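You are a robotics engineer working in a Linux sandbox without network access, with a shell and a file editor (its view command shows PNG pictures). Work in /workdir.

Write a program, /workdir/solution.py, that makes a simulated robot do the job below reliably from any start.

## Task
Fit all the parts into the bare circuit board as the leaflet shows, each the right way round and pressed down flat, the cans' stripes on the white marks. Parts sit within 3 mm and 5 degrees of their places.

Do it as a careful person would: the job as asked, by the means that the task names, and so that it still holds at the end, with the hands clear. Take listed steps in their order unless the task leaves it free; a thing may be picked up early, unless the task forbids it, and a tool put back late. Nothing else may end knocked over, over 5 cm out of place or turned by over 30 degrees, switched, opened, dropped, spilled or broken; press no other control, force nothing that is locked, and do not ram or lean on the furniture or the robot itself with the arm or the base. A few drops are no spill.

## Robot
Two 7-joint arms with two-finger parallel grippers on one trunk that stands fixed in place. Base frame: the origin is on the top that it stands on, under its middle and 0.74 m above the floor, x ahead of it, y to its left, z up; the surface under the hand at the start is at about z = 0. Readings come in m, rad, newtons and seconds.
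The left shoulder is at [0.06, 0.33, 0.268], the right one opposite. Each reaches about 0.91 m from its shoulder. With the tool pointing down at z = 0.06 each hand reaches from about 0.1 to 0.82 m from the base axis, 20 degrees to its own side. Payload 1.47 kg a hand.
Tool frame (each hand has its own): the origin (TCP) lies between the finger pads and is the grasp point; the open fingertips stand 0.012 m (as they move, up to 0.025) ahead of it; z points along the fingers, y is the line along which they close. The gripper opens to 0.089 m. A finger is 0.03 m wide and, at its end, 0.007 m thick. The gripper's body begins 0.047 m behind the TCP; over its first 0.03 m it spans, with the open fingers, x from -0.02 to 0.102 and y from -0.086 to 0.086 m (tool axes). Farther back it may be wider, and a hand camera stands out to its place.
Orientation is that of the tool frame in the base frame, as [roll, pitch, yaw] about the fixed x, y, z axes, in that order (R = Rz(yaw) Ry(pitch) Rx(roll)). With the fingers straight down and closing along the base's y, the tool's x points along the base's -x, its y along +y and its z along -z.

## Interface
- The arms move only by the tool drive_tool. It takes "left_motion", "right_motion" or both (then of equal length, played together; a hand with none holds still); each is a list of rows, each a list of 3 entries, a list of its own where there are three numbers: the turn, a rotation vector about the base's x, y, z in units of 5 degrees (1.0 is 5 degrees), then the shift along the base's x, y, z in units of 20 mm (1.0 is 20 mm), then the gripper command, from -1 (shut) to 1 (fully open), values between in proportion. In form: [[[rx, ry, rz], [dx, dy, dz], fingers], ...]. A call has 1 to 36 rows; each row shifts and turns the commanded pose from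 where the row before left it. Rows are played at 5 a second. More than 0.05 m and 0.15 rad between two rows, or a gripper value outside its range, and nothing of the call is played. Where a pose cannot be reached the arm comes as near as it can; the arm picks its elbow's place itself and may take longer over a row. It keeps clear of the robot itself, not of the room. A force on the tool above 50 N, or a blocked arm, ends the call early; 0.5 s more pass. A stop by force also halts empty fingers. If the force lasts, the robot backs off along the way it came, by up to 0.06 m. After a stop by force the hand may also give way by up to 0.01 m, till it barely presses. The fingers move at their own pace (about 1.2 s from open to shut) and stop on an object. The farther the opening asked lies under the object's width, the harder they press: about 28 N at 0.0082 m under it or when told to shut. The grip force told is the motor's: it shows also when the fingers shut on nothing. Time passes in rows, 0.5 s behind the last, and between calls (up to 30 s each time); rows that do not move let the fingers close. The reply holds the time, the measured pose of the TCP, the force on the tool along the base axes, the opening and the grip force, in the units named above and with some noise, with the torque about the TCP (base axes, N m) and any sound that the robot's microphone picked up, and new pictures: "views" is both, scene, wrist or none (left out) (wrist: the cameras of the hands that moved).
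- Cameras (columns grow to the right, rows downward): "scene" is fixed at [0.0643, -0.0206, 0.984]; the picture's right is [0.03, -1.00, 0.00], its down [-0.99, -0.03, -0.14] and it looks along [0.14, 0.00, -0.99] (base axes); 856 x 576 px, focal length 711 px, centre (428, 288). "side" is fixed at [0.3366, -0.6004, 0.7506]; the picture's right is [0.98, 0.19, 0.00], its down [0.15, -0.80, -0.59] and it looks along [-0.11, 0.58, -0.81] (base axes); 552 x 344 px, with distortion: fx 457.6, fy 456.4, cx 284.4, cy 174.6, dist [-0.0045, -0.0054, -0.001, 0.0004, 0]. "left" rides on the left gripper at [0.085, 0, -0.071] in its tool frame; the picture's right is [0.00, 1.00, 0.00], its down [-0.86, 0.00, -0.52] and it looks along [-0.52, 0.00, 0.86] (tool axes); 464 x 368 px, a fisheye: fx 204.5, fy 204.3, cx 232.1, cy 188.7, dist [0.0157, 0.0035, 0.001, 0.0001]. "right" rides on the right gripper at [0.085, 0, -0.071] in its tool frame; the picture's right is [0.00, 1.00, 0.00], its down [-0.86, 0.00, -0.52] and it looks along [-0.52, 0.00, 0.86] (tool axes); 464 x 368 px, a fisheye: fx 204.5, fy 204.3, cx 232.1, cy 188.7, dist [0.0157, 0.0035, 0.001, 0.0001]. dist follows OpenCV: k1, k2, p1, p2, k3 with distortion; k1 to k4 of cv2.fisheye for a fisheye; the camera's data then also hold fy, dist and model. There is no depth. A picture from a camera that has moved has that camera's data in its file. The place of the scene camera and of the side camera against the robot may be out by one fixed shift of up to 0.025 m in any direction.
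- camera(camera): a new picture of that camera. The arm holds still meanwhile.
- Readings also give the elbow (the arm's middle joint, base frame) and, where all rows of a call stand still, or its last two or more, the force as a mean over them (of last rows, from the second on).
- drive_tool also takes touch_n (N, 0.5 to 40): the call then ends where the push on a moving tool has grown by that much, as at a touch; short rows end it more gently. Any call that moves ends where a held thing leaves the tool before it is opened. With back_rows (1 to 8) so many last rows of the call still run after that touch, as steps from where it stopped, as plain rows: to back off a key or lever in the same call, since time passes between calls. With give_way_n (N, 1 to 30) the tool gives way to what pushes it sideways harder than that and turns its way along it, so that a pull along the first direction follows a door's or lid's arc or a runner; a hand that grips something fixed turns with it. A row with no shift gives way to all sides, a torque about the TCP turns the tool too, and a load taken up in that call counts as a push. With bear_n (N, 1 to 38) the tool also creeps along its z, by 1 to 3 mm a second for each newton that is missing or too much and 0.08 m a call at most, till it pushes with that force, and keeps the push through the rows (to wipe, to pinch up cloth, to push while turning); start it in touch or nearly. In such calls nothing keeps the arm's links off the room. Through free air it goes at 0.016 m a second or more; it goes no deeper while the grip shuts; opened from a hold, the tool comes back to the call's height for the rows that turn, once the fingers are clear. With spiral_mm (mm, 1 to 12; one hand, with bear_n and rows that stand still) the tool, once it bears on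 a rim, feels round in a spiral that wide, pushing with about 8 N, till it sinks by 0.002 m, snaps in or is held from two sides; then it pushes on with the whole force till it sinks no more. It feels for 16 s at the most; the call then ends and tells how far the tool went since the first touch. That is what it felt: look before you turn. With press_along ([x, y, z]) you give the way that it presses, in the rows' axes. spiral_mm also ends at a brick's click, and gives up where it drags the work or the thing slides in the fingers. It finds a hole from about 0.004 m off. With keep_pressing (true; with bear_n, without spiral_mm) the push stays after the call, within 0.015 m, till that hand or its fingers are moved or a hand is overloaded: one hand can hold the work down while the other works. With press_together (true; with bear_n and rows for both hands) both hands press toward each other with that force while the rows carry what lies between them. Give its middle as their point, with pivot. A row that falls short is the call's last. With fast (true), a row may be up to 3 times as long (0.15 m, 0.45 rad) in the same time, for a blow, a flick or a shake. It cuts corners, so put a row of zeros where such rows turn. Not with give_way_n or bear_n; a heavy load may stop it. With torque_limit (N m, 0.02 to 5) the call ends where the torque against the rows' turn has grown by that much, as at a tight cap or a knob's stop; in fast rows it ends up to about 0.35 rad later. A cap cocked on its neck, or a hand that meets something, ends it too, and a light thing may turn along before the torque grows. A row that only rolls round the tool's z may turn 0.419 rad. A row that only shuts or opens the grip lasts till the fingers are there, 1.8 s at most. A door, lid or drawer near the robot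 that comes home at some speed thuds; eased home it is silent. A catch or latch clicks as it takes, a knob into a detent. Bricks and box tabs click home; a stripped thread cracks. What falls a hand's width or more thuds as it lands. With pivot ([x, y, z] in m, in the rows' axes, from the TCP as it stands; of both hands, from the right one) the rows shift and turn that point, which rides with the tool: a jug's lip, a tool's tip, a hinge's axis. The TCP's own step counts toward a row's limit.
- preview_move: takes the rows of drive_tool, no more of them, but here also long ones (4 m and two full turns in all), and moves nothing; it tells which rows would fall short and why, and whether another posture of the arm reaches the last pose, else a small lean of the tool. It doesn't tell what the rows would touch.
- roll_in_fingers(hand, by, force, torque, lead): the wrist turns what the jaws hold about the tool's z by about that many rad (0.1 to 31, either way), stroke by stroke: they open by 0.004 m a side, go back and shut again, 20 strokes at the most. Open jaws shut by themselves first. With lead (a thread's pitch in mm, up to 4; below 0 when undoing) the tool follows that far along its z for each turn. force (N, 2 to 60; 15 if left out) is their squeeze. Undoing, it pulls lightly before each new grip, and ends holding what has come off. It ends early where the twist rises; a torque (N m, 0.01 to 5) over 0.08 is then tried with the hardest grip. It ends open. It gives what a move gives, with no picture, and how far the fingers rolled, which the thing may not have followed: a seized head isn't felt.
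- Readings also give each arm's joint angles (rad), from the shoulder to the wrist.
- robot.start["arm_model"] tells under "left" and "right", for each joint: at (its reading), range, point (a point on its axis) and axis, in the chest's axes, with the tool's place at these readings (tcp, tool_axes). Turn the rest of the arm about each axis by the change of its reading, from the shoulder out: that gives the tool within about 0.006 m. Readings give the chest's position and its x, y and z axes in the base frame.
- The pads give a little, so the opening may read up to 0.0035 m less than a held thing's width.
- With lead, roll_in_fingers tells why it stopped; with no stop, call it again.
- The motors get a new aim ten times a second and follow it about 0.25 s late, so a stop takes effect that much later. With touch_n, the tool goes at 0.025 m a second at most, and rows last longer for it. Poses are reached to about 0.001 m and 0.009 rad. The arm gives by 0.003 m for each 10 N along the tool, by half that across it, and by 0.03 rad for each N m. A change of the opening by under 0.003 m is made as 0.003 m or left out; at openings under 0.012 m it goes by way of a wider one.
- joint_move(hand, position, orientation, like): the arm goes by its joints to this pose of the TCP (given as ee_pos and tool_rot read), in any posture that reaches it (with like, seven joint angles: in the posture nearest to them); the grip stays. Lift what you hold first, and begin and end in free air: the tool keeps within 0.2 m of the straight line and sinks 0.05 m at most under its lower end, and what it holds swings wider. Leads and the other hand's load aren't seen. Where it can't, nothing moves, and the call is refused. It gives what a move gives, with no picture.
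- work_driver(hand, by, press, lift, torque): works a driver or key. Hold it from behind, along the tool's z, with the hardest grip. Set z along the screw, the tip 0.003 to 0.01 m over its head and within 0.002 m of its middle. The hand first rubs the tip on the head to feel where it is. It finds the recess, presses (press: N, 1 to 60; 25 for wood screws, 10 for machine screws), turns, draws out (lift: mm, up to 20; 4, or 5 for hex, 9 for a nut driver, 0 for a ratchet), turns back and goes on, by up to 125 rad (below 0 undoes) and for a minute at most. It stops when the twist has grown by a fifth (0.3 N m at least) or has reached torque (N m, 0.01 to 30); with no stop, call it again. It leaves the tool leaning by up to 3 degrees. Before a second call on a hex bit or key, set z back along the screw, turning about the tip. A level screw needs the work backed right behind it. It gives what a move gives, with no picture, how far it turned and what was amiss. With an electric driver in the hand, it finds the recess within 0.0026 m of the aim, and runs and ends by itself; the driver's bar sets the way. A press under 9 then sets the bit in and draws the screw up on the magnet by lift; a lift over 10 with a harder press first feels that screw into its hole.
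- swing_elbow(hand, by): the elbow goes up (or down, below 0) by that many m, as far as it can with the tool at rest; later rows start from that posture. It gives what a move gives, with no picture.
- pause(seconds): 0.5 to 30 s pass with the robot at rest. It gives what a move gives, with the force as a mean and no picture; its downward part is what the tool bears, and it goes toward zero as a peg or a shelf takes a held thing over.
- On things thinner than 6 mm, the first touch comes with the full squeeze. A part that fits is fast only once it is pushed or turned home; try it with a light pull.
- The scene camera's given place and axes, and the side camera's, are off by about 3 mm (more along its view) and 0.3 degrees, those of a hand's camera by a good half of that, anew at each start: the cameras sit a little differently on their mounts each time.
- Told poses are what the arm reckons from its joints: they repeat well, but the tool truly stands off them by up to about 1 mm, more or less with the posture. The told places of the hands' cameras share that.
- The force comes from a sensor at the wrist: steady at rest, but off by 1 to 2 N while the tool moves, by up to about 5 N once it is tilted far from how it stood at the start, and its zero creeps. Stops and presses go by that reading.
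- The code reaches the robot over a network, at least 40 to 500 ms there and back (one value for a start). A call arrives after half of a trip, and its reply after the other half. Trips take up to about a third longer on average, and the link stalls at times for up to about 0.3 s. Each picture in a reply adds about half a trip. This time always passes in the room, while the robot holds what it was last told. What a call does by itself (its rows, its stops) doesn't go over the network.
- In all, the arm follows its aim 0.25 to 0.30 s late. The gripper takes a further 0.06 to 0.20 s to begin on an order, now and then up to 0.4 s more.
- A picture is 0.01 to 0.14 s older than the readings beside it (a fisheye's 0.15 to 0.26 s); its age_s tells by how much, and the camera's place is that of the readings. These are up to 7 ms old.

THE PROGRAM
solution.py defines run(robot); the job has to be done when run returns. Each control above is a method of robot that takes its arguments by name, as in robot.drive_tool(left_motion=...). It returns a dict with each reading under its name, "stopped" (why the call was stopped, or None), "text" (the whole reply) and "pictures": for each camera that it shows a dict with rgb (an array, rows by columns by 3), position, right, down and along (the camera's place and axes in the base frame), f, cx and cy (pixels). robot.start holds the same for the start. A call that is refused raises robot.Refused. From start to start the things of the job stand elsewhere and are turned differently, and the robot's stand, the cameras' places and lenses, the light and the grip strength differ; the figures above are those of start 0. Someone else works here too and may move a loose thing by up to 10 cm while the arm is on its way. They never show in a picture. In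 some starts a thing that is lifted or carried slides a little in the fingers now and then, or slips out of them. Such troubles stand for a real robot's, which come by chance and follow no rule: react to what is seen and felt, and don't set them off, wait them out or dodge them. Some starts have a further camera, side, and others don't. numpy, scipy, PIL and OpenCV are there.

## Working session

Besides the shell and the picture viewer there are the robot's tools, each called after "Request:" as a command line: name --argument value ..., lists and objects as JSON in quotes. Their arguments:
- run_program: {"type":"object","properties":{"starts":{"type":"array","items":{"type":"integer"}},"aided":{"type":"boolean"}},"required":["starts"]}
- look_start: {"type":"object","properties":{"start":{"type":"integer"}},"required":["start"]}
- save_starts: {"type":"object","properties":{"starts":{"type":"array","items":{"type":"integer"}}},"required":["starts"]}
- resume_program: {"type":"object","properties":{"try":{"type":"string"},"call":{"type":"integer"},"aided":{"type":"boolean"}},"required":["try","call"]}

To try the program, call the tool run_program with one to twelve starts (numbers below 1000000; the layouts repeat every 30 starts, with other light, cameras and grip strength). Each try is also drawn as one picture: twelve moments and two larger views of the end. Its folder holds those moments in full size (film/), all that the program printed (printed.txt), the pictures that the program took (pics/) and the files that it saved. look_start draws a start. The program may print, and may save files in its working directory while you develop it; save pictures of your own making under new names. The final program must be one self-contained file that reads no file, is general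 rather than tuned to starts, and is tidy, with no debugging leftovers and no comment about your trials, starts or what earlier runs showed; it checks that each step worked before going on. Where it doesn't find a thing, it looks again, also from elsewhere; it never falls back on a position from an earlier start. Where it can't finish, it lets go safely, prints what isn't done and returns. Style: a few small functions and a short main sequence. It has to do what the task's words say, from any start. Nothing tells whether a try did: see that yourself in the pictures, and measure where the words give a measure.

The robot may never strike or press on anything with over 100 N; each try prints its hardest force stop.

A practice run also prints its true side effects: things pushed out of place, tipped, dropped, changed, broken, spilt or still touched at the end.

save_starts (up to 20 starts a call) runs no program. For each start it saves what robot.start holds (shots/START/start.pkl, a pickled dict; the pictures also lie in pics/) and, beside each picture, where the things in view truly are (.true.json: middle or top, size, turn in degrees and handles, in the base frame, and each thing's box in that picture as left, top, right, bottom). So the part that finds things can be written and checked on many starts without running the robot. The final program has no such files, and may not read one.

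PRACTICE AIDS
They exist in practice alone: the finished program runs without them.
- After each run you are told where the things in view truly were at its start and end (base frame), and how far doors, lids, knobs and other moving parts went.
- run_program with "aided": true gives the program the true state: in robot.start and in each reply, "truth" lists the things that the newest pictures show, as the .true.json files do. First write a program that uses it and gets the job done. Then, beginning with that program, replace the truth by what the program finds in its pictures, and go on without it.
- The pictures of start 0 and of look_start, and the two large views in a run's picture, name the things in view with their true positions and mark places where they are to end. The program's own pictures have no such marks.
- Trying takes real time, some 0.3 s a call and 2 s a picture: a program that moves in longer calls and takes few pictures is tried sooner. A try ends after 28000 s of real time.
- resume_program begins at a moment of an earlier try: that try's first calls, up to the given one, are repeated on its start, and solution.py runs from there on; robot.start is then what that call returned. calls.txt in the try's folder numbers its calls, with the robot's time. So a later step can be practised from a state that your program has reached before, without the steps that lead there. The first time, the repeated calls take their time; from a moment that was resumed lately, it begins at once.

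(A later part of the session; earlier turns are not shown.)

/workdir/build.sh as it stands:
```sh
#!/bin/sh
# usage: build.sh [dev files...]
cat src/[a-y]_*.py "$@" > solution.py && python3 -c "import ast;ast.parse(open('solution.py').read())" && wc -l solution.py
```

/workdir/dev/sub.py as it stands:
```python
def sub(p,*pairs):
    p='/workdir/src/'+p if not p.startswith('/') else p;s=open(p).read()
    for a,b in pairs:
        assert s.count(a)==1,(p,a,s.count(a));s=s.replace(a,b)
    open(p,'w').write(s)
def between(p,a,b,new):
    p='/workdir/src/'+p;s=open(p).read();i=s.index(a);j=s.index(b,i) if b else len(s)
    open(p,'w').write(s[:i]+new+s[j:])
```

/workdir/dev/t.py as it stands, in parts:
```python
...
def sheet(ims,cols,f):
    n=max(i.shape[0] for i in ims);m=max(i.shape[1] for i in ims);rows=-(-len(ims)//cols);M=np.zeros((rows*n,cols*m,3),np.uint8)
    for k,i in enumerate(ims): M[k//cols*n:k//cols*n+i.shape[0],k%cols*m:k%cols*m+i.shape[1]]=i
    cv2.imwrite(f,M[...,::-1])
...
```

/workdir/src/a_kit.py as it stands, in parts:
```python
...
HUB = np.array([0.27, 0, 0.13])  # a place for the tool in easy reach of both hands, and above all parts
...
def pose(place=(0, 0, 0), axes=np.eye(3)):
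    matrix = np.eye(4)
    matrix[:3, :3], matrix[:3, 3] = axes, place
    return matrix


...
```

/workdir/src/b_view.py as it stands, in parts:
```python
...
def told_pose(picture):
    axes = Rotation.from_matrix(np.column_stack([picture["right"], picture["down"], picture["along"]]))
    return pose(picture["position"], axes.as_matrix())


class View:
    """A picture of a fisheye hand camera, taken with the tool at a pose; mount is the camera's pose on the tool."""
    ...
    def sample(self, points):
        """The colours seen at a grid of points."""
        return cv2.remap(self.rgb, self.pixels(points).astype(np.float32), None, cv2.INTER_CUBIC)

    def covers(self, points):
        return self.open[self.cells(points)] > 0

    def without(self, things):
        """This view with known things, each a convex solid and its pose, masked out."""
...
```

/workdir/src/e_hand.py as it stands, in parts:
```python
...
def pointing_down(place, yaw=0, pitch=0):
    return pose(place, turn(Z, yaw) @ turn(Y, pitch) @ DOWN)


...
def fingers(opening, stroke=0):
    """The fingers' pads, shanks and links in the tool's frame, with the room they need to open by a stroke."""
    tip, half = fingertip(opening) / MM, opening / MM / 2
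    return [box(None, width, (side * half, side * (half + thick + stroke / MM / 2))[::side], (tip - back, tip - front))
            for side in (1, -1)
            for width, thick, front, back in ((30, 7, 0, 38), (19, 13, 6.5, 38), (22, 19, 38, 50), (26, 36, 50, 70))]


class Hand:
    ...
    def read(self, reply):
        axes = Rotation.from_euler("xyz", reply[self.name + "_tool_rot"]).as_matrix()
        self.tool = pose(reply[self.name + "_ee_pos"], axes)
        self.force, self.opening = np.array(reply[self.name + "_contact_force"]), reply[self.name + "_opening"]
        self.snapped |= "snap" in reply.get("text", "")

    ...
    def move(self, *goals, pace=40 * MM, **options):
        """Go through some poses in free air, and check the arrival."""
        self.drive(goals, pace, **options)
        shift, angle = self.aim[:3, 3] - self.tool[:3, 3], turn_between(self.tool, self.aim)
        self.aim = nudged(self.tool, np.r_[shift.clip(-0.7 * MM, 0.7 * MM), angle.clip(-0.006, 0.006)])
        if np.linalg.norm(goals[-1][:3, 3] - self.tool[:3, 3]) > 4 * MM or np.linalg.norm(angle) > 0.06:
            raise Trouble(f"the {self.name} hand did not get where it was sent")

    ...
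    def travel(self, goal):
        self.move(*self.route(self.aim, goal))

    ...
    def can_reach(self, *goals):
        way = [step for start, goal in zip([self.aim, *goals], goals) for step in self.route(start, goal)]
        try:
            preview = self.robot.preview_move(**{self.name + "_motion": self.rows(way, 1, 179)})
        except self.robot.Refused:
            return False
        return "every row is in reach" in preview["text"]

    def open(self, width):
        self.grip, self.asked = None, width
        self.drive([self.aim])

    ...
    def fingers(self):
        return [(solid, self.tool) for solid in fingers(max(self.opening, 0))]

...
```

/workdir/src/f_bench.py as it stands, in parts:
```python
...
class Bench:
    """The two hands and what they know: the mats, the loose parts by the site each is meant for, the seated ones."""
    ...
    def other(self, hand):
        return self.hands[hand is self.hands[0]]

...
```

```bash
cd /workdir && python3 - <<'E'
exec(open('/workdir/dev/sub.py').read())
between('e_hand.py','        settled, reply = self.tool',None,'''        picture = self.robot.camera(camera=self.name)["pictures"][self.name]
        return View(picture, self.tool, self.mount).without(self.fingers())
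''')
E
./build.sh dev/z0.py
```

```text
1080 solution.py
```

Request:
run_program --starts '[1,2,7]' --aided true

```text
start 1: the program ran to its end; ended at 980 s after 608 calls; force stops 1, the hardest at 50 N; side effects: none; picture: runs/020_start1/film.png
truly, at the start (base frame, m): round buzzer middle [0.198, 0.163, 0.016], turned -90.0 degrees; blue relay middle [0.198, -0.223, 0.019], turned -90.0 degrees; green terminal connector middle [0.198, 0.287, 0.02], turned -90.0 degrees; small transformer middle [0.198, 0.225, 0.02], turned -90.0 degrees; red film capacitor middle [0.198, -0.285, 0.021], turned -90.0 degrees; red film capacitor middle [0.198, -0.347, 0.021], turned -90.0 degrees; orange blade fuse middle [0.26, 0.287, 0.017], turned -90.0 degrees; orange blade fuse middle [0.26, 0.225, 0.017], turned -90.0 degrees; black can capacitor middle [0.322, 0.287, 0.024], turned -90.0 degrees; black can capacitor middle [0.322, 0.225, 0.024], turned -90.0 degrees; black can capacitor middle [0.26, 0.163, 0.024], turned -90.0 degrees; green control card middle [0.259, -0.223, 0.025], turned -90.0 degrees; heat sink middle [0.323, -0.232, 0.03], turned -90.0 degrees; heat sink middle [0.323, -0.338, 0.03], turned -90.0 degrees; copper ring inductor middle [0.26, -0.291, 0.03], turned -90.0 degrees; brown can capacitor middle [0.26, -0.347, 0.031], turned -90.0 degrees
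truly, at the end (base frame, m): round buzzer middle [0.217, -0.004, 0.023], turned -90.0 degrees; blue relay middle [0.207, -0.112, 0.025], turned -90.0 degrees; green terminal connector middle [0.207, 0.054, 0.026], turned -90.0 degrees; small transformer middle [0.207, 0.021, 0.027], turned -90.0 degrees; red film capacitor middle [0.226, -0.076, 0.027], turned -90.0 degrees; red film capacitor middle [0.203, -0.076, 0.027], turned -90.0 degrees; orange blade fuse middle [0.253, 0.055, 0.032], turned -90.0 degrees; orange blade fuse middle [0.279, 0.054, 0.032], turned -90.0 degrees; black can capacitor middle [0.237, 0.022, 0.031], turned -90.0 degrees; black can capacitor middle [0.261, 0.022, 0.031], turned -90.0 degrees; black can capacitor middle [0.285, 0.022, 0.03], turned -90.0 degrees; green control card middle [0.202, -0.034, 0.031], turned -90.0 degrees; heat sink middle [0.289, -0.094, 0.036], turned -90.0 degrees; heat sink middle [0.289, -0.026, 0.036], turned -90.0 degrees; copper ring inductor middle [0.249, -0.114, 0.036], turned -90.0 degrees; brown can capacitor middle [0.255, -0.076, 0.037], turned -90.0 degrees
All parts are fitted.
C5:4 C6:5stuck F2:3stuck U1:4 C4:2 cpu 42

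start 2: the program ran to its end; ended at 906 s after 586 calls; force stops 0; side effects: none; picture: runs/020_start2/film.png
truly, at the start (base frame, m): round buzzer middle [0.198, 0.163, 0.016], turned -90.0 degrees; blue relay middle [0.198, -0.223, 0.019], turned -90.0 degrees; green terminal connector middle [0.198, 0.287, 0.02], turned -90.0 degrees; small transformer middle [0.198, 0.225, 0.02], turned -90.0 degrees; red film capacitor middle [0.198, -0.285, 0.021], turned -90.0 degrees; red film capacitor middle [0.198, -0.347, 0.021], turned -90.0 degrees; orange blade fuse middle [0.26, 0.287, 0.017], turned -90.0 degrees; orange blade fuse middle [0.26, 0.225, 0.017], turned -90.0 degrees; black can capacitor middle [0.322, 0.287, 0.024], turned -90.0 degrees; black can capacitor middle [0.322, 0.225, 0.024], turned -90.0 degrees; black can capacitor middle [0.26, 0.163, 0.024], turned -90.0 degrees; green control card middle [0.259, -0.223, 0.025], turned -90.0 degrees; heat sink middle [0.323, -0.232, 0.03], turned -90.0 degrees; heat sink middle [0.323, -0.338, 0.03], turned -90.0 degrees; copper ring inductor middle [0.26, -0.291, 0.03], turned -90.0 degrees; brown can capacitor middle [0.26, -0.347, 0.031], turned -90.0 degrees
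truly, at the end (base frame, m): round buzzer middle [0.217, -0.004, 0.022], turned -90.0 degrees; blue relay middle [0.207, -0.112, 0.025], turned -90.0 degrees; green terminal connector middle [0.207, 0.054, 0.026], turned -90.0 degrees; small transformer middle [0.207, 0.021, 0.027], turned -90.0 degrees; red film capacitor middle [0.226, -0.076, 0.027], turned -90.0 degrees; red film capacitor middle [0.203, -0.076, 0.028], turned -90.0 degrees; orange blade fuse middle [0.253, 0.054, 0.031], turned -90.0 degrees; orange blade fuse middle [0.279, 0.054, 0.032], turned -90.0 degrees; black can capacitor middle [0.237, 0.022, 0.03], turned -90.0 degrees; black can capacitor middle [0.261, 0.022, 0.03], turned -90.0 degrees; black can capacitor middle [0.285, 0.022, 0.031], turned -90.0 degrees; green control card middle [0.202, -0.034, 0.031], turned -90.0 degrees; heat sink middle [0.289, -0.094, 0.036], turned -90.0 degrees; heat sink middle [0.29, -0.026, 0.037], turned -90.0 degrees; copper ring inductor middle [0.249, -0.114, 0.036], turned -90.0 degrees; brown can capacitor middle [0.255, -0.076, 0.037], turned -90.0 degrees
L1: the left hand did not get where it was sent
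All parts are fitted.
C5:4 C6:4 F1:2stuck F2:2stuck cpu 43

start 7: the program ran to its end; ended at 1091 s after 776 calls; force stops 0; side effects: none; picture: runs/020_start7/film.png
truly, at the start (base frame, m): round buzzer middle [0.198, 0.163, 0.016], turned -90.0 degrees; blue relay middle [0.198, -0.223, 0.019], turned -90.0 degrees; green terminal connector middle [0.198, 0.287, 0.02], turned -90.0 degrees; small transformer middle [0.198, 0.225, 0.02], turned -90.0 degrees; red film capacitor middle [0.198, -0.285, 0.021], turned -90.0 degrees; red film capacitor middle [0.198, -0.347, 0.021], turned -90.0 degrees; orange blade fuse middle [0.26, 0.287, 0.017], turned -90.0 degrees; orange blade fuse middle [0.26, 0.225, 0.017], turned -90.0 degrees; black can capacitor middle [0.322, 0.287, 0.024], turned -90.0 degrees; black can capacitor middle [0.322, 0.225, 0.024], turned -90.0 degrees; black can capacitor middle [0.26, 0.163, 0.024], turned -90.0 degrees; green control card middle [0.259, -0.223, 0.025], turned -90.0 degrees; heat sink middle [0.323, -0.232, 0.03], turned -90.0 degrees; heat sink middle [0.323, -0.338, 0.03], turned -90.0 degrees; copper ring inductor middle [0.26, -0.291, 0.03], turned -90.0 degrees; brown can capacitor middle [0.26, -0.347, 0.031], turned -90.0 degrees
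truly, at the end (base frame, m): round buzzer middle [0.217, -0.004, 0.022], turned -90.0 degrees; blue relay middle [0.207, -0.112, 0.025], turned -90.0 degrees; green terminal connector middle [0.207, 0.054, 0.026], turned -90.0 degrees; small transformer middle [0.207, 0.021, 0.027], turned -90.0 degrees; red film capacitor middle [0.198, -0.285, 0.021], turned -90.0 degrees; red film capacitor middle [0.198, -0.347, 0.021], turned -90.0 degrees; orange blade fuse middle [0.279, 0.054, 0.031], turned -90.0 degrees; orange blade fuse middle [0.253, 0.054, 0.032], turned -90.0 degrees; black can capacitor middle [0.237, 0.022, 0.031], turned -90.0 degrees; black can capacitor middle [0.261, 0.022, 0.03], turned -90.0 degrees; black can capacitor middle [0.285, 0.022, 0.031], turned -90.0 degrees; green control card middle [0.202, -0.034, 0.032], turned -90.0 degrees; heat sink middle [0.29, -0.026, 0.037], turned -90.0 degrees; heat sink middle [0.289, -0.094, 0.036], turned -90.0 degrees; copper ring inductor middle [0.249, -0.114, 0.036], turned -90.0 degrees; brown can capacitor middle [0.234, -0.331, 0.027], turned 58.0 degrees
C5: no grip is in reach
C5: no grip is in reach
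C5: no grip is in reach
C6: no grip is in reach
C6: no grip is in reach
C6: no grip is in reach
Q2: the pins did not find their holes
C4: the pins did not find their holes
C4: the left hand did not get where it was sent
C4: no grip is in reach
Not fitted: film capacitor C5, film capacitor C6, brown can C4
C5:0 C6:0 F2:2stuck U1:2 Q2:14 C4:13 cpu 50
```

```bash
cd /workdir; for s in 1 2; do awk '/=====/{p=($0~/C5|C6|F2|F1|U1|C4|L1/)} p' runs/020_start$s/trace.txt | cut -c1-230; echo; done
```

```text
[ 276] ===== C5 call 156
[ 287] choose left [(0.07, 'l', 258, 25, True), (0.17, 'l', 168, 9, False), (0.32, 'l', -12, 9, False), (0.36, 'r', 198, 25, False)]
[ 300] confirm [ 198.2 -285.4   14.1][0.  0.  0.2] -> [ 198.5 -284.3   14.1][ 0.  -0.   0.2]
[ 310] closed 24.8 25.9 [-0.1 -0.5 -0.2][-0.  -0.  -0.2] [-0.8  0.   0.3]
[ 323] press missed [-0.7 -2.2  5.9][-0.2  0.  -0.2] path 9.6/0 7.2/1 6.2/3 5.9/6 5.9/14 5.9/18
[ 332] press missed [-0.3 -1.2  5.7][-0.3 -0.1 -0.2] path 7.9/0 6.5/2 5.8/7 5.8/13 5.7/17
[ 342] press missed [ 0.3 -2.4  5.7][-0.1  0.   0. ] path 8.1/0 5.8/2 5.7/9 5.7/11 5.7/14 5.7/20
[ 354] press seated [-0.2 -0.  -0.4][ 0.1 -0.2  0.1] path 7.7/0 6.5/2 5.3/4 4.8/9 3.5/12 3.1/15 2.9/19 -0.4/17
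[ 358] ===== C6 call 208
[ 358] choose left [(0.83, 'l', 259, 25, True), (1.09, 'l', 169, 9, False), (1.1, 'r', 173, 25, False), (1.22, 'l', 79, 25, False)]
[ 364] confirm [ 198.  -346.7   14.1][0.  0.  0.2] -> [ 199.2 -346.5   14.1][ 0.  -0.   0.2]
[ 373] closed 24.8 25.9 [-0.6 -0.3 -0.2][ 0.  -0.1  0.1] [-0.4  0.1  0.1]
[ 388] press missed [-0.1 -1.1  6.3][0.1 0.  0.1] path 9.8/-0 7.7/1 6.7/3 6.2/8 6.2/15 6.2/16 6.2/20
[ 398] press missed [-2.3 -2.4  6.3][-0.1 -0.3 -0.3] path 8.4/0 6.4/0 6.4/5 6.4/9 6.4/14 6.2/21
[ 407] press missed [-0.3 -3.2  6.1][ 0.   0.2 -0.1] path 8.7/-0 6.3/0 6.2/4 6.3/9 6.3/15
[ 426] press stuck [-0.1  0.2  2.1][-0.6 -0.1  0. ] path 8.2/0 7.1/2 5.9/5 5.5/9 5.3/12 4.3/14 3.8/17 3.1/21 2.6/25 2.1/27 2.0/34 2.0/34 2.0/39 2.1/44
[ 446] press seated [-0.3 -0.1 -0. ][-0.1  0.1 -0. ] path 10.1/0 7.8/0 5.7/0 3.4/0 1.8/3 1.7/7 1.6/10 1.5/16 1.2/18 -0.3/20
[ 447] ===== F1 call 278
[ 456] choose right [(0.01, 'r', 70, 19, True), (0.06, 'r', 250, 19, False), (0.07, 'l', 28, 19, False), (0.12, 'l', 208, 19, False)]
[ 466] confirm [259.9 225.8  14.1][0.  0.  0.2] -> [259.9 225.1  14.3][-0. -0. -0.]
[ 475] closed 19.0 18.7 [-0.1  0.2 -0. ][-0.2  0.1  0.3] [0.2 0.3 0.2]
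[ 494] STOPPED 303 stopped in row 1 (right hand): the force on the tool passed its limit at 50 N (the readings are from after the stop); the commanded pose is now the me
[ 495] press seated [ 0.6 -0.1 -2.3][ 0.3 -0.1 -0.1] path 9.8/0 7.5/1 6.9/4 5.9/7 5.9/11 5.5/18 5.2/16 3.9/20 3.3/24 2.0/24 0.6/26 -2.3/1
[ 499] ===== F2 call 307
[ 499] choose right [(0.08, 'r', 252, 19, True), (0.14, 'r', 72, 19, False), (0.18, 'r', 162, 6, False), (0.2, 'l', 192, 19, False)]
[ 511] confirm [259.  287.6  14.1][0.  0.  0.2] -> [259.7 286.9  14.3][-0. -0. -0.]
[ 520] closed 19.0 18.7 [-0.3 -0.2  0.3][0.  0.  0.1] [0.2 0.1 0.4]
[ 534] press missed [-0.   0.1  5.8][ 0.4 -0.1  0.2] path 9.8/0 7.9/0 6.8/3 5.9/6 5.9/13 5.8/16
[ 549] press stuck [-0.1  0.2 -2.5][0.1 0.1 0.1] path 8.5/0 6.9/3 6.3/6 5.9/12 5.6/17 4.2/18 3.7/20 2.9/24 1.1/24 0.0/26 -2.5/28
[ 570] press seated [ 0.2  1.2 -0.1][ 0.3  0.2 -0. ] path 9.8/0 7.3/0 5.2/0 2.7/0 0.7/0 0.4/6 0.2/10 0.0/14 -0.1/19 -0.6/22
[ 691] ===== U1 call 431
[ 691] choose left [(0.06, 'l', 70, 40, True), (0.11, 'l', 250, 40, False), (0.14, 'r', 28, 40, False), (0.15, 'l', 160, 6, False)]
[ 697] confirm [ 260.2 -222.1   14.1][0.  0.  0.2] -> [ 261.  -222.3   14.1][-0.   0.   0.2]
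[ 706] closed 40.0 40.0 [ 0.2 -0.   0.6][ 0.2 -0.3 -0.1] [-0.4  0.3  0. ]
[ 718] press missed [ 0.2 -1.   6.9][ 0.  -0.2  0.1] path 10.3/1 8.3/0 6.9/4 6.9/12 6.8/23
[ 727] press missed [-1.4 -0.6  6.7][ 0.  -0.2  0.1] path 9.6/0 7.4/2 6.7/6 6.7/14 6.7/23
[ 736] press missed [ 0.2 -1.8  6.6][ 0.  -0.2  0.1] path 9.5/0 6.8/0 6.6/8 6.6/16 6.6/23
[ 746] press seated [-0.5  0.1  0.7][-0.2 -0.2 -0. ] path 8.8/0 7.0/2 6.6/8 4.7/8 3.7/11 0.7/9
[ 837] ===== C4 call 524
[ 841] choose left [(0.24, 'l', 74, 25, True), (0.4, 'l', 254, 25, False), (0.44, 'r', -5, 25, False), (0.45, 'r', 175, 25, False)]
[ 850] confirm [ 259.7 -347.9   14.1][0.  0.  0.2] -> [ 259.5 -346.3   14.1][-0.  -0.   0.2]
[ 859] closed 25.0 24.8 [-0.1  0.4  0.3][ 0.4  0.  -0.2] [ 0.   0.8 -0.4]
[ 866] roll [ 1. -0. -1.][0.  0.  0.6] [(-90.0, [0.256, -0.076, 0.067])]
[ 878] press missed [ 0.6 -0.   6.2][-0.1 -0.   0.1] path 9.3/0 7.5/1 6.2/3 6.2/7 6.2/13 6.2/16
[ 887] press seated [-1.   0.2  0.3][-0.1 -0.2  0.2] path 8.5/0 6.8/2 5.5/5 4.1/6 3.1/8 0.3/7
[ 891] ===== L1 call 558
[ 891] choose left [(0.08, 'l', 252, 14, True), (0.15, 'l', 72, 14, False), (0.2, 'r', 191, 14, False), (0.22, 'l', 162, 35, False)]
[ 904] confirm [ 259.7 -291.3   14.1][0.  0.  0.2] -> [ 260.7 -290.3   14.1][0.  0.  0.2]
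[ 913] closed 14.4 14.4 [0.  0.3 0.1][0.1 0.1 0.1] [-0.2  0.6  0.1]
[ 932] press seated [0.3 0.2 0.1][-0.3  0.  -0.1] path 9.6/0 7.6/0 6.6/3 5.9/6 5.5/10 5.0/12 4.9/16 3.7/17 3.6/21 3.2/23 0.1/20

[ 262] ===== C5 call 159
[ 272] choose left [(0.07, 'l', 257, 25, True), (0.17, 'l', 167, 9, False), (0.32, 'l', -13, 9, False), (0.37, 'r', 198, 25, False)]
[ 285] confirm [ 197.5 -284.4   14.6][0. 0. 0.] -> [ 198.2 -284.9   14.6][0. 0. 0.]
[ 294] closed 24.8 26.0 [-0.5 -0.2  0.1][ 0.   0.1 -0.1] [ 0.  -0.4 -0.4]
[ 306] press missed [ 0.  -0.7  6.4][-0.   0.1 -0.1] path 10.2/-0 7.7/-0 6.7/2 6.4/6 6.4/11 6.4/17
[ 314] press missed [-0.8 -0.9  6.5][-0.1 -0.  -0.1] path 9.0/-0 7.3/1 6.5/4 6.5/10 6.5/16
[ 323] press missed [-0.1 -2.   6.4][-0.1 -0.   0.4] path 9.2/-0 6.9/0 6.5/4 6.5/9 6.4/13 6.4/17
[ 336] press seated [-0.4 -0.2  0.4][-0.1 -0.  -0.1] path 9.1/-0 7.3/1 5.8/4 5.3/7 4.8/11 4.1/13 3.6/16 3.0/18 0.4/17
[ 340] ===== C6 call 212
[ 340] choose left [(0.83, 'l', 259, 25, True), (1.09, 'l', 169, 9, False), (1.1, 'r', 173, 25, False), (1.22, 'l', 79, 25, False)]
[ 345] confirm [ 197.3 -345.6   14.6][0. 0. 0.] -> [ 197.6 -347.    14.6][ 0. -0.  0.]
[ 354] closed 24.8 26.0 [-0.1 -0.6 -0.4][-0.1  0.  -0.1] [-0.2  0.   0.1]
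[ 366] press missed [-0.5 -0.8  5.8][-0.1 -0.  -0. ] path 9.1/-0 7.2/0 5.9/2 5.8/7 5.8/13 5.8/16
[ 374] press missed [-1.4 -1.6  5.7][-0.1  0.1 -0.1] path 7.6/-0 5.9/0 5.7/5 5.7/9 5.7/15
[ 382] press missed [ 0.  -2.5  5.8][-0.1 -0.  -0.1] path 7.7/-0 5.6/1 5.6/5 5.8/11 5.8/18
[ 392] press seated [-0.4  0.1  0.1][-0.1 -0.  -0. ] path 7.8/-0 6.2/1 5.0/4 4.3/7 2.9/9 0.3/8
[ 396] ===== F1 call 258
[ 406] choose right [(0.01, 'r', 70, 19, True), (0.06, 'r', 250, 19, False), (0.07, 'l', 28, 19, False), (0.12, 'l', 208, 19, False)]
[ 414] confirm [260.5 224.9  14.6][0. 0. 0.] -> [259.5 224.5  14.5][ 0.   0.  -0.1]
[ 422] closed 19.0 19.3 [-0.1 -0.4  0.4][ 0.  -0.  -0.1] [0.6 1.9 0.3]
[ 441] press stuck [ 0.7  0.2 -3.1][-0.2 -0.3 -0. ] path 9.2/-0 7.8/1 6.8/4 6.2/8 6.0/13 5.7/18 3.8/19 3.6/21 2.7/24 1.3/24 -0.2/26 -3.1/25
[ 459] press seated [ 0.3  0.8 -0.5][ 0.1 -0.1  0.3] path 9.5/0 7.4/0 4.9/0 2.8/0 0.4/0 0.0/5 -0.3/9 -0.5/13 -0.5/17 -1.0/21
[ 460] ===== F2 call 301
[ 460] choose right [(0.08, 'r', 252, 19, True), (0.13, 'r', 72, 19, False), (0.18, 'r', 162, 6, False), (0.2, 'l', 192, 19, False)]
[ 472] confirm [260.4 287.5  14.6][0. 0. 0.] -> [258.  287.   14.5][-0.  -0.  -0.1]
[ 481] closed 19.0 18.8 [-0.2 -0.4 -0.2][ 0.1 -0.  -0.2] [-0.2  0.4 -0.3]
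[ 499] press stuck [ 0.   0.2 -2.6][ 0.3 -0.  -0. ] path 9.8/-0 7.4/0 6.3/2 5.0/6 4.8/10 4.3/14 3.3/18 2.8/21 1.9/23 0.8/26 -0.6/29 -2.6/30
[ 517] press seated [-0.4  0.5 -1.1][-0.1 -0.2 -0.1] path 10.0/0 7.9/0 5.1/0 2.6/0 2.2/5 2.0/10 1.9/15 1.7/19 1.4/22 -1.5/22
[ 630] ===== U1 call 417
[ 630] choose left [(0.06, 'l', 70, 40, True), (0.11, 'l', 250, 40, False), (0.14, 'r', 28, 40, False), (0.15, 'l', 160, 6, False)]
[ 636] confirm [ 259.4 -222.    14.6][0. 0. 0.] -> [ 259.7 -223.    14.6][-0.  0.  0.]
[ 645] closed 40.0 40.0 [ 0.4  0.2 -0.4][ 0.2  0.1 -0.1] [ 0.1 -0.5 -0.3]
[ 658] press seated [ 0.1  0.  -0.2][-0.3 -0.2 -0.1] path 9.4/-0 7.1/0 5.8/2 4.6/6 3.4/8 2.4/11 -0.2/10
[ 746] ===== C4 call 489
[ 751] choose left [(0.25, 'l', 74, 25, True), (0.4, 'l', 254, 25, False), (0.45, 'r', -5, 25, False), (0.45, 'r', 175, 25, False)]
[ 759] confirm [ 258.5 -347.1   14.6][0. 0. 0.] -> [ 259.2 -346.9   14.6][ 0. -0.  0.]
[ 768] closed 25.0 24.9 [ 0.6  0.5 -0.8][ 0.1  0.1 -0.1] [ 0.4 -0.1 -0.7]
[ 773] roll [ 0.4  0.1 -0.5][0.  0.  2.1] [(-90.0, [0.255, -0.075, 0.067])]
[ 786] press seated [ 0.6  0.1 -0.7][-0.1 -0.   0.4] path 9.1/0 6.8/1 6.3/4 4.8/7 4.8/12 4.6/15 2.7/13 -0.7/10
[ 789] ===== L1 call 516
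[ 789] choose left [(0.08, 'l', 252, 14, True), (0.15, 'l', 72, 14, False), (0.2, 'r', 191, 14, False), (0.22, 'l', 162, 35, False)]
[ 803] confirm [ 259.6 -290.5   14.6][0. 0. 0.] -> [ 260.4 -291.3   14.6][ 0. -0.  0.]
[ 811] closed 14.4 14.3 [ 0.1  0.2 -0.8][ 0.1 -0.1 -0.3] [ 0.3 -0.2 -0.8]
[ 816] TROUBLE the left hand did not get where it was sent ['fit', 'insert', 'feel_in', 'move']
[ 821] STOPPED 531 stopped in row 4 (left hand): the force on the tool changed by as much as was asked; the commanded pose now lies on the row's line, as far along as th
[ 826] choose left [(0.08, 'l', 252, 14, True), (0.14, 'l', 72, 14, False), (0.2, 'r', 191, 14, False), (0.22, 'l', 162, 35, False)]
[ 831] confirm [ 260.4 -291.3   14.6][ 0. -0.  0.] -> [ 260.3 -291.9   14.6][-0.  0.  0.]
[ 839] closed 14.4 14.3 [-0.5  0.5 -0.3][0.1 0.  0.3] [ 0.7  0.1 -1.1]
[ 858] press seated [-0.2  0.2 -1. ][-0.4 -0.1 -0. ] path 9.4/-0 7.3/-0 6.3/3 5.8/5 5.2/8 4.8/12 4.7/16 3.3/17 3.0/20 2.7/23 2.3/26 -1.0/24
```

```bash
cd /workdir && head -3 runs/020_start7/trace.txt | cut -c1-100; awk '/=====/{p=($0~/C5|U1|Q1|Q2|C4/)} p' runs/020_start7/trace.txt | awk '!/PREVIEW/||n++<4' | awk '!/press missed/||m++%3==0' | cut -c1-260
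```

```text
[  31] cal right [244.9 -30.4  20.6][0.1 0.2 0.1] [ 85.8  -1.4 -73.4]
[  89] cal left [245.2 -30.   20.1][0.1 0.1 0.1] [ 83.7  -0.1 -71.6]
[ 111] ===== K1 call 68
[ 272] ===== C5 call 158
[ 281] PREVIEW left hand would fall short: row 6, 7, 8, 9 (row 6: the arm would meet the other arm; short by 0.064 m and 0.0 rad; another posture of the arm reaches the last pose)
[ 281] PREVIEW left hand would fall short: row 2, 3, 4, 5 (row 2: the arm would meet the other arm; short by 0.07 m and 0.052 rad; another posture of the arm reaches the last pose)
[ 281] PREVIEW left hand would fall short: row 6, 7, 8, 9 (row 6: the arm would meet the other arm; short by 0.065 m and 0.0 rad; another posture of the arm reaches the last pose)
[ 281] PREVIEW right hand would fall short: row 6, 7, 8, 9 (row 6: the arm would meet the robot's body; short by 0.076 m and 0.0 rad; another posture of the arm reaches the last pose)
[ 281] TROUBLE no grip is in reach ['fit', 'take_standing', 'choose']
[ 285] TROUBLE no grip is in reach ['fit', 'take_standing', 'choose']
[ 290] TROUBLE no grip is in reach ['fit', 'take_standing', 'choose']
[ 522] ===== U1 call 360
[ 522] choose left [(0.0, 'l', 70, 40, True), (0.05, 'l', 250, 40, False), (0.08, 'r', 28, 40, False), (0.13, 'r', 208, 40, False)]
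[ 529] confirm [ 260.1 -222.6   14.1][0.  0.  0.1] -> [ 260.4 -223.2   14.1][-0.   0.   0.1]
[ 539] closed 40.0 40.1 [0.2 0.2 0.2][-0.  -0.1  0.2] [0.4 0.1 0.2]
[ 552] press missed [ 0.2 -1.3  7.1][-0.2  0.1  0. ] path 10.4/0 8.3/-0 6.5/2 6.4/10 6.3/11 6.3/20
[ 562] press seated [-0.8  0.1  0.9][-0.2  0.   0.2] path 9.9/0 7.3/1 6.3/2 4.9/6 3.2/9 1.0/6
[ 566] ===== Q1 call 390
[ 566] choose left [(0.0, 'l', 65, 56, True), (0.01, 'r', 20, 56, False), (0.05, 'l', 245, 56, False), (0.06, 'r', 200, 56, False)]
[ 572] confirm [ 323.4 -231.4   14.1][0.  0.  0.1] -> [ 322.6 -232.3   14.1][ 0.  -0.   0.1]
[ 582] closed 56.0 56.1 [0.6 0.2 0.6][-0.1  0.1  0.2] [ 0.6 -0.1  1.9]
[ 598] press seated [ 1.5  0.2 -0. ][-0.3 -0.3  0.4] path 9.6/-0 8.2/2 6.9/5 6.2/9 5.9/12 4.6/16 4.1/19 3.4/23 -0.0/17
[ 602] ===== Q2 call 414
[ 607] choose right [(0.16, 'r', 88, 12, True), (0.16, 'r', 268, 12, False), (0.25, 'l', 158, 12, False), (0.4, 'l', 338, 12, False)]
[ 613] confirm [ 323.8 -339.    14.1][0.  0.  0.1] -> [ 322.2 -343.5   14.6][0.  0.  0.1]
[ 625] closed 12.0 11.9 [-0.5 -0.1 -0.5][ 0.2 -0.   0.2] [-0.4 -0.4  0.3]
[ 658] press missed [ 0.7 -1.2  5. ][0.  0.2 0.1] path 7.1/-0 5.2/2 5.2/10 5.2/14 5.0/19 5.0/26
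[ 684] press missed [-0.8 -0.6  4.6][0.  0.3 0.1] path 6.9/-0 4.6/0 4.6/5 4.6/12 4.7/18
[ 711] press missed [1.7 2.  4. ][0.1 0.  0.1] path 6.0/0 4.2/1 4.1/7 4.2/12 4.0/17
[ 738] press missed [-0.3  2.8  3.7][-0.1  0.2  0. ] path 5.4/0 3.8/1 3.8/12 3.8/12 3.8/17 3.7/24
[ 748] TROUBLE the pins did not find their holes ['fit', 'insert']
[ 759] choose right [(0.15, 'r', 87, 12, True), (0.15, 'r', 267, 12, False), (0.26, 'l', 159, 12, False), (0.41, 'l', 339, 12, False)]
[ 764] confirm [ 322.2 -343.5   14.6][0.  0.  0.1] -> [ 322.  -338.3   14.6][ 0.  -0.   0.1]
[ 776] closed 12.0 11.9 [-0.4  0.1 -0.6][0.1 0.  0. ] [ 0.1 -0.2  0.4]
[ 793] press seated [-0.3 -0.4 -1. ][ 0.3 -0.1 -0.1] path 9.7/-0 7.4/-0 6.1/2 5.2/6 4.7/12 4.4/15 3.4/18 2.6/23 2.1/26 -1.0/23
[ 797] ===== C4 call 566
[ 801] choose left [(0.24, 'l', 74, 25, False), (0.4, 'l', 254, 25, True), (0.45, 'r', -5, 25, False), (0.45, 'r', 175, 25, False)]
[ 816] confirm [ 258.7 -347.7   14.1][0.  0.  0.1] -> [ 259.8 -347.1   14. ][ 0.  -0.   0.1]
[ 824] closed 25.0 24.8 [-0.  -0.1  1. ][-0.   0.1  0.3] [0.4 0.3 0.1]
[ 830] roll [-0.3 -0.  -1.2][ -0.1  -0.1 -59.2] [(-90.0, [0.256, -0.076, 0.067])]
[ 852] press missed [-0.1 -1.2  6.9][ 0.   0.3 -0.4] path 9.8/0 7.5/0 6.9/4 6.9/8 6.9/12 6.9/18
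[ 879] press missed [ 2.3 -0.   6.9][0.1 0.2 0.3] path 8.9/0 7.0/1 7.0/4 6.9/11 6.9/15
[ 908] press missed [ 1.9 -1.3  6.9][-0.1 -0.3  0. ] path 9.0/0 7.1/1 6.9/5 6.9/11 6.9/15 6.9/18
[ 937] press missed [-0.5 -2.3  6.6][-0.1  0.2  0. ] path 8.9/0 6.7/2 6.7/8 6.7/12 6.6/15 6.6/19
[ 958] TROUBLE the pins did not find their holes ['fit', 'insert']
[ 964] STOPPED 699 stopped in row 6 (left hand): the force on the tool changed by as much as was asked; the commanded pose now lies on the row's line, as far along as th
[ 969] choose left [(0.23, 'l', 74, 25, False), (0.39, 'l', 254, 25, True), (0.45, 'r', -5, 25, False), (0.46, 'r', 175, 25, False)]
[ 976] confirm [ 259.8 -347.1   14. ][ 0.  -0.   0.1] -> [ 239.1 -336.9   14.1][-0.  -0.   0.1]
[ 981] TROUBLE the left hand did not get where it was sent ['fit', 'take_standing', 'grasp', 'travel', 'move']
[ 994] TROUBLE no grip is in reach ['fit', 'take_standing', 'choose']
```

```bash
cd /workdir && ls runs/020_start7 runs/020_start7/film | head -40; grep -n "PREVIEW" runs/020_start7/trace.txt | tail -3 | cut -c1-250; python3 - <<'E'
import pickle,numpy as np
np.set_printoptions(precision=2,suppress=True)
for s in (1,2,7,0,4,5,6,8,9):
    d=pickle.load(open('/workdir/shots/%d/start.pkl'%s,'rb'))
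    print(s,d['left_ee_pos'],d['left_joint angles'],d['right_ee_pos'],d['right_joint angles'],d['chest position'])
m=d['arm_model']
for a in m: 
    print(a,m[a] if not isinstance(m[a],dict) else '')
    if isinstance(m[a],dict):
        for k,v in m[a].items(): print('  ',k,str(v)[:900])
E
```

```text
runs/020_start7:
calls.txt
film
film.png
log.pkl
pics
printed.txt
solution.py
trace.txt

runs/020_start7/film:
00_0s.png
01_32s.png
02_70s.png
03_110s.png
04_170s.png
05_237s.png
06_381s.png
07_528s.png
08_688s.png
09_811s.png
10_947s.png
11_1091s.png
171:[ 994] PREVIEW left hand would fall short: row 6, 8 (row 6: the arm would meet the other arm; short by 0.006 m and 0.0 rad; another posture of the arm reaches the last pose)
172:[ 994] PREVIEW right hand would fall short: row 2, 3, 4 (row 2: the arm would meet the robot's body; short by 0.007 m and 0.017 rad; another posture of the arm reaches the last pose)
173:[ 994] PREVIEW right hand would fall short: row 7, 8 (row 7: the arm would meet the robot's body; short by 0.069 m and 0.0 rad; another posture of the arm reaches the last pose)
1 [0.4722, 0.2499, 0.248] [1.543, -0.532, -1.152, 2.147, -0.508, 1.272, -2.529] [0.373, -0.1197, 0.308] [0.906, -0.36, -0.265, 2.157, -0.096, 1.333, -2.461] [-0.0001, -0.0, 0.268]
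2 [0.4437, 0.2943, 0.2466] [0.941, -0.414, -0.747, 2.279, -0.298, 1.19, -2.791] [0.4558, -0.0785, 0.2771] [0.473, -0.028, 0.093, 1.93, 0.003, 1.241, -2.578] [-0.0, 0.0001, 0.268]
7 [0.4336, 0.2977, 0.2713] [0.951, -0.483, -0.728, 2.25, -0.328, 1.281, -2.761] [0.3876, -0.0558, 0.3408] [0.674, -0.175, 0.021, 1.904, 0.003, 1.412, -2.447] [-0.0, -0.0001, 0.268]
0 [0.4141, 0.2065, 0.2776] [0.661, -0.363, -0.281, 2.244, -0.105, 1.25, -2.712] [0.4455, -0.1248, 0.2595] [0.731, -0.133, -0.23, 2.091, -0.033, 1.18, -2.627] [0.0001, 0.0, 0.2681]
4 [0.3463, 0.1828, 0.3422] [0.916, -0.567, -0.321, 2.201, -0.171, 1.485, -2.484] [0.3753, -0.1112, 0.3441] [0.84, -0.326, -0.194, 2.032, -0.063, 1.429, -2.477] [-0.0001, 0.0002, 0.2679]
5 [0.39, 0.2489, 0.3199] [1.421, -0.812, -0.798, 2.192, -0.546, 1.58, -2.342] [0.3811, -0.0896, 0.3458] [0.805, -0.264, -0.14, 1.974, -0.037, 1.429, -2.466] [-0.0, -0.0001, 0.268]
6 [0.3783, 0.2668, 0.3538] [0.883, -0.606, -0.482, 2.15, -0.265, 1.545, -2.656] [0.3724, -0.1218, 0.2976] [1.037, -0.382, -0.379, 2.19, -0.141, 1.311, -2.423] [-0.0, -0.0001, 0.2681]
8 [0.4045, 0.2251, 0.267] [1.417, -0.696, -0.88, 2.285, -0.529, 1.375, -2.36] [0.386, -0.0673, 0.2917] [0.653, -0.202, 0.024, 2.073, 0.005, 1.271, -2.466] [0.0, 0.0001, 0.2681]
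9 [0.3903, 0.2493, 0.2985] [1.401, -0.812, -0.817, 2.251, -0.562, 1.524, -2.342] [0.3843, -0.0757, 0.3113] [0.747, -0.229, -0.072, 2.042, -0.017, 1.326, -2.461] [0.0, -0.0001, 0.268]
left 
   at [1.40115, -0.81175, -0.81751, 2.25078, -0.56112, 1.52367, -2.34241]
   range [[-3.05433, 3.05433], [-2.02458, 2.05949], [-3.05433, 3.05433], [-0.05236, 3.15905], [-3.05433, 3.05433], [-1.65806, 3.10669], [-3.05433, 3.05433]]
   point [[0.06, 0.33, 0.0], [0.06, 0.33, 0.0], [0.0241, 0.5395, 0.2017], [0.066, 0.5216, 0.2277], [0.3366, 0.3034, 0.2774], [0.3366, 0.3034, 0.2774], [0.3899, 0.2491, 0.1804]]
   axis [[0.0, 0.0, -1.0], [0.9856, 0.1689, 0.0], [0.1225, -0.7151, -0.6882], [0.5895, 0.6103, -0.5292], [-0.6979, 0.7147, 0.0467], [0.7155, 0.6986, 0.0028], [-0.0023, -0.0017, 1.0]]
   slides [False, False, False, False, False, False, False]
   tcp [0.3902, 0.2494, 0.0306]
   tool_axes [[-1.0, -0.0018, -0.0023], [-0.0018, 1.0, 0.0017], [0.0023, 0.0017, -1.0]]
right 
   at [0.74613, -0.22864, -0.07191, 2.04204, -0.01676, 1.32697, -2.46109]
   range [[-3.05433, 3.05433], [-2.02458, 2.05949], [-3.05433, 3.05433], [-0.05236, 3.15905], [-3.05433, 3.05433], [-1.65806, 3.10669], [-3.05433, 3.05433]]
   point [[0.06, -0.33, 0.0], [0.06, -0.33, 0.0], [0.0112, -0.3751, 0.2854], [0.0512, -0.3432, 0.2973], [0.325, -0.1234, 0.29], [0.325, -0.1234, 0.29], [0.3841, -0.0756, 0.1931]]
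   axis [[0.0, 0.0, 1.0], [-0.6788, 0.7343, 0.0], [-0.1665, -0.1539, 0.974], [-0.6258, 0.7799, 0.0163], [0.7546, 0.6105, -0.2408], [-0.629, 0.7774, 0.0001], [0.0005, 0.0005, -1.0]]
   slides [False, False, False, False, False, False, False]
   tcp [0.3842, -0.0755, 0.0433]
   tool_axes [[-1.0, 0.0003, -0.0005], [0.0003, 1.0, 0.0005], [0.0005, 0.0005, -1.0]]
```

View /workdir/runs/020_start7/film.png

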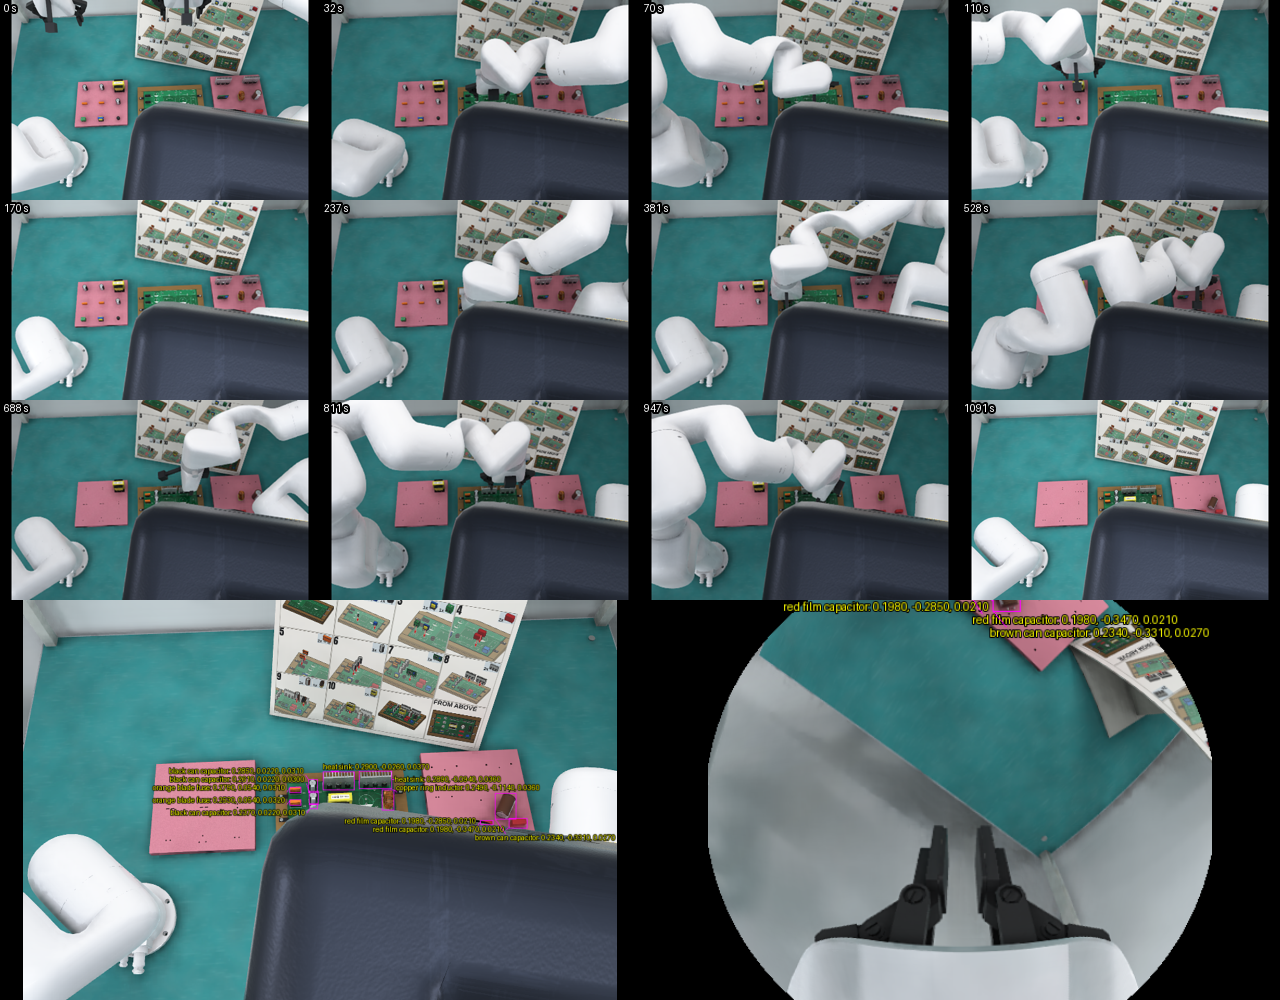

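```bash
cd /workdir && cat > dev/v22.py <<'E'
exec(open('dev/t.py').read())
ims=[]
for s in (0,7,13):
    d=pickle.load(open('shots/%d/start.pkl'%s,'rb'));row=[]
    t=np.arange(-.9,.9,.004);x=np.arange(.9,-.3,-.004)
    P=np.dstack([*np.meshgrid(x,-t,indexing='ij'),np.zeros((len(x),len(t)))])
    for a in('left','right'):
        p=d['pictures'][a];v=View(p,pose(),told_pose(p));im=(v.sample(P)*v.covers(P)[...,None]).clip(0,255).astype(np.uint8)
        for y in(-.8,-.7,-.6,-.5,.5,.6,.7,.8): im[::4,int((.9-y)/.004)]=255,0,0
        for xx in(.4,.6,.8): im[int((.9-xx)/.004),::4]=255,0,0
        ims.append(im)
sheet(ims,2,'v/a.png')
E
python3 dev/v22.py
```

```text
(no output)
```

View /workdir/v/a.png

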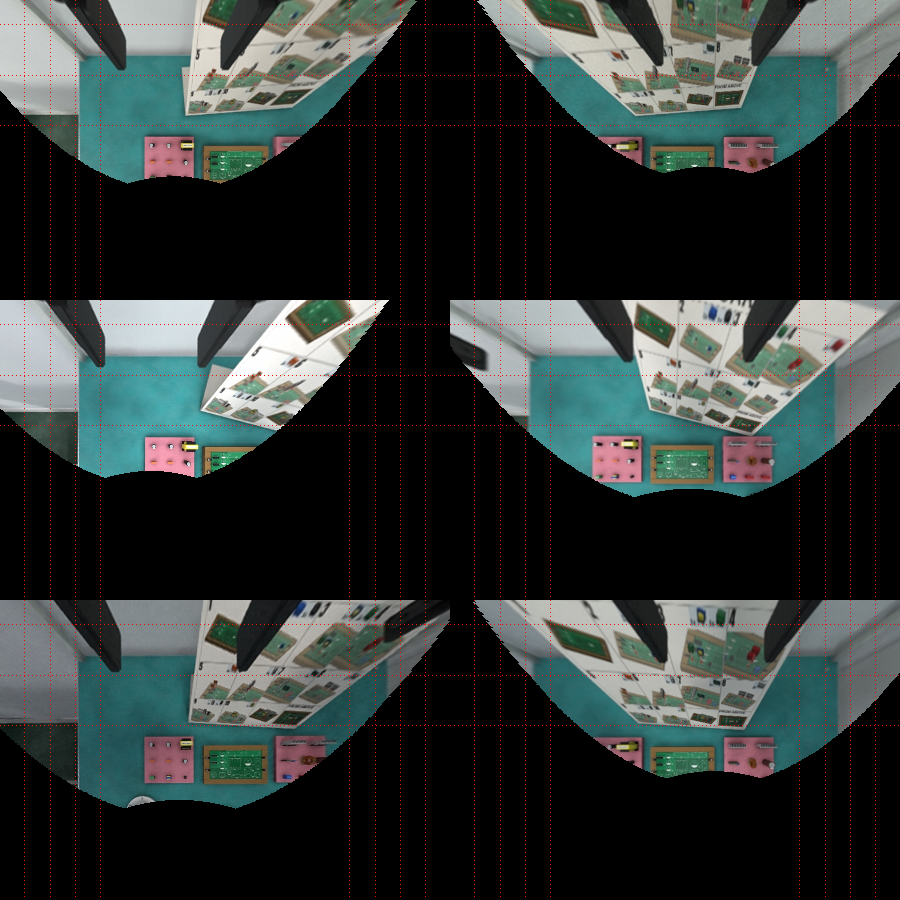

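```bash
cd /workdir && cat > dev/z2.py <<'E'
def run(robot):
    b=Bench(robot);np.set_printoptions(precision=2,suppress=True,linewidth=200)
    def J(h): return np.array(robot.pause(seconds=0.5)[h.name+'_joint angles'])
    for w in b.hands[::-1]:
        o=b.other(w);s=o.side
        o.travel(o.rest);w.travel(pointing_down(HUB))
        for x,y,z,yaw in ((.33,.55,.30,50),(.40,.58,.30,50),(.25,.62,.30,60),(.10,.66,.30,90),(.45,.5,.40,30)):
            try: o.move(pointing_down([x,y*s,z],yaw*s))
            except Trouble as t: print(t)
            j0=J(o);r=robot.swing_elbow(hand=o.name,by=0.3);o.read(r)
            print(o.name,(x,y,z),j0[:3],'->',J(o),r[o.name+'_elbow'],(o.tool-o.aim)[:3,3]*1000,r['text'][:0])
            out=[]
            for px,py in((.198,.285),(.198,.347),(.26,.347),(.17,.30),(.15,.22)):
                out.append(''.join('.x'[not w.can_reach(pointing_down([px,py*s,.045],a*w.side))] for a in(0,90,180,270)))
            print('     ',*out)
        o.move(o.rest);w.travel(w.rest)
E
./build.sh dev/z2.py
```

```text
1032 solution.py
```

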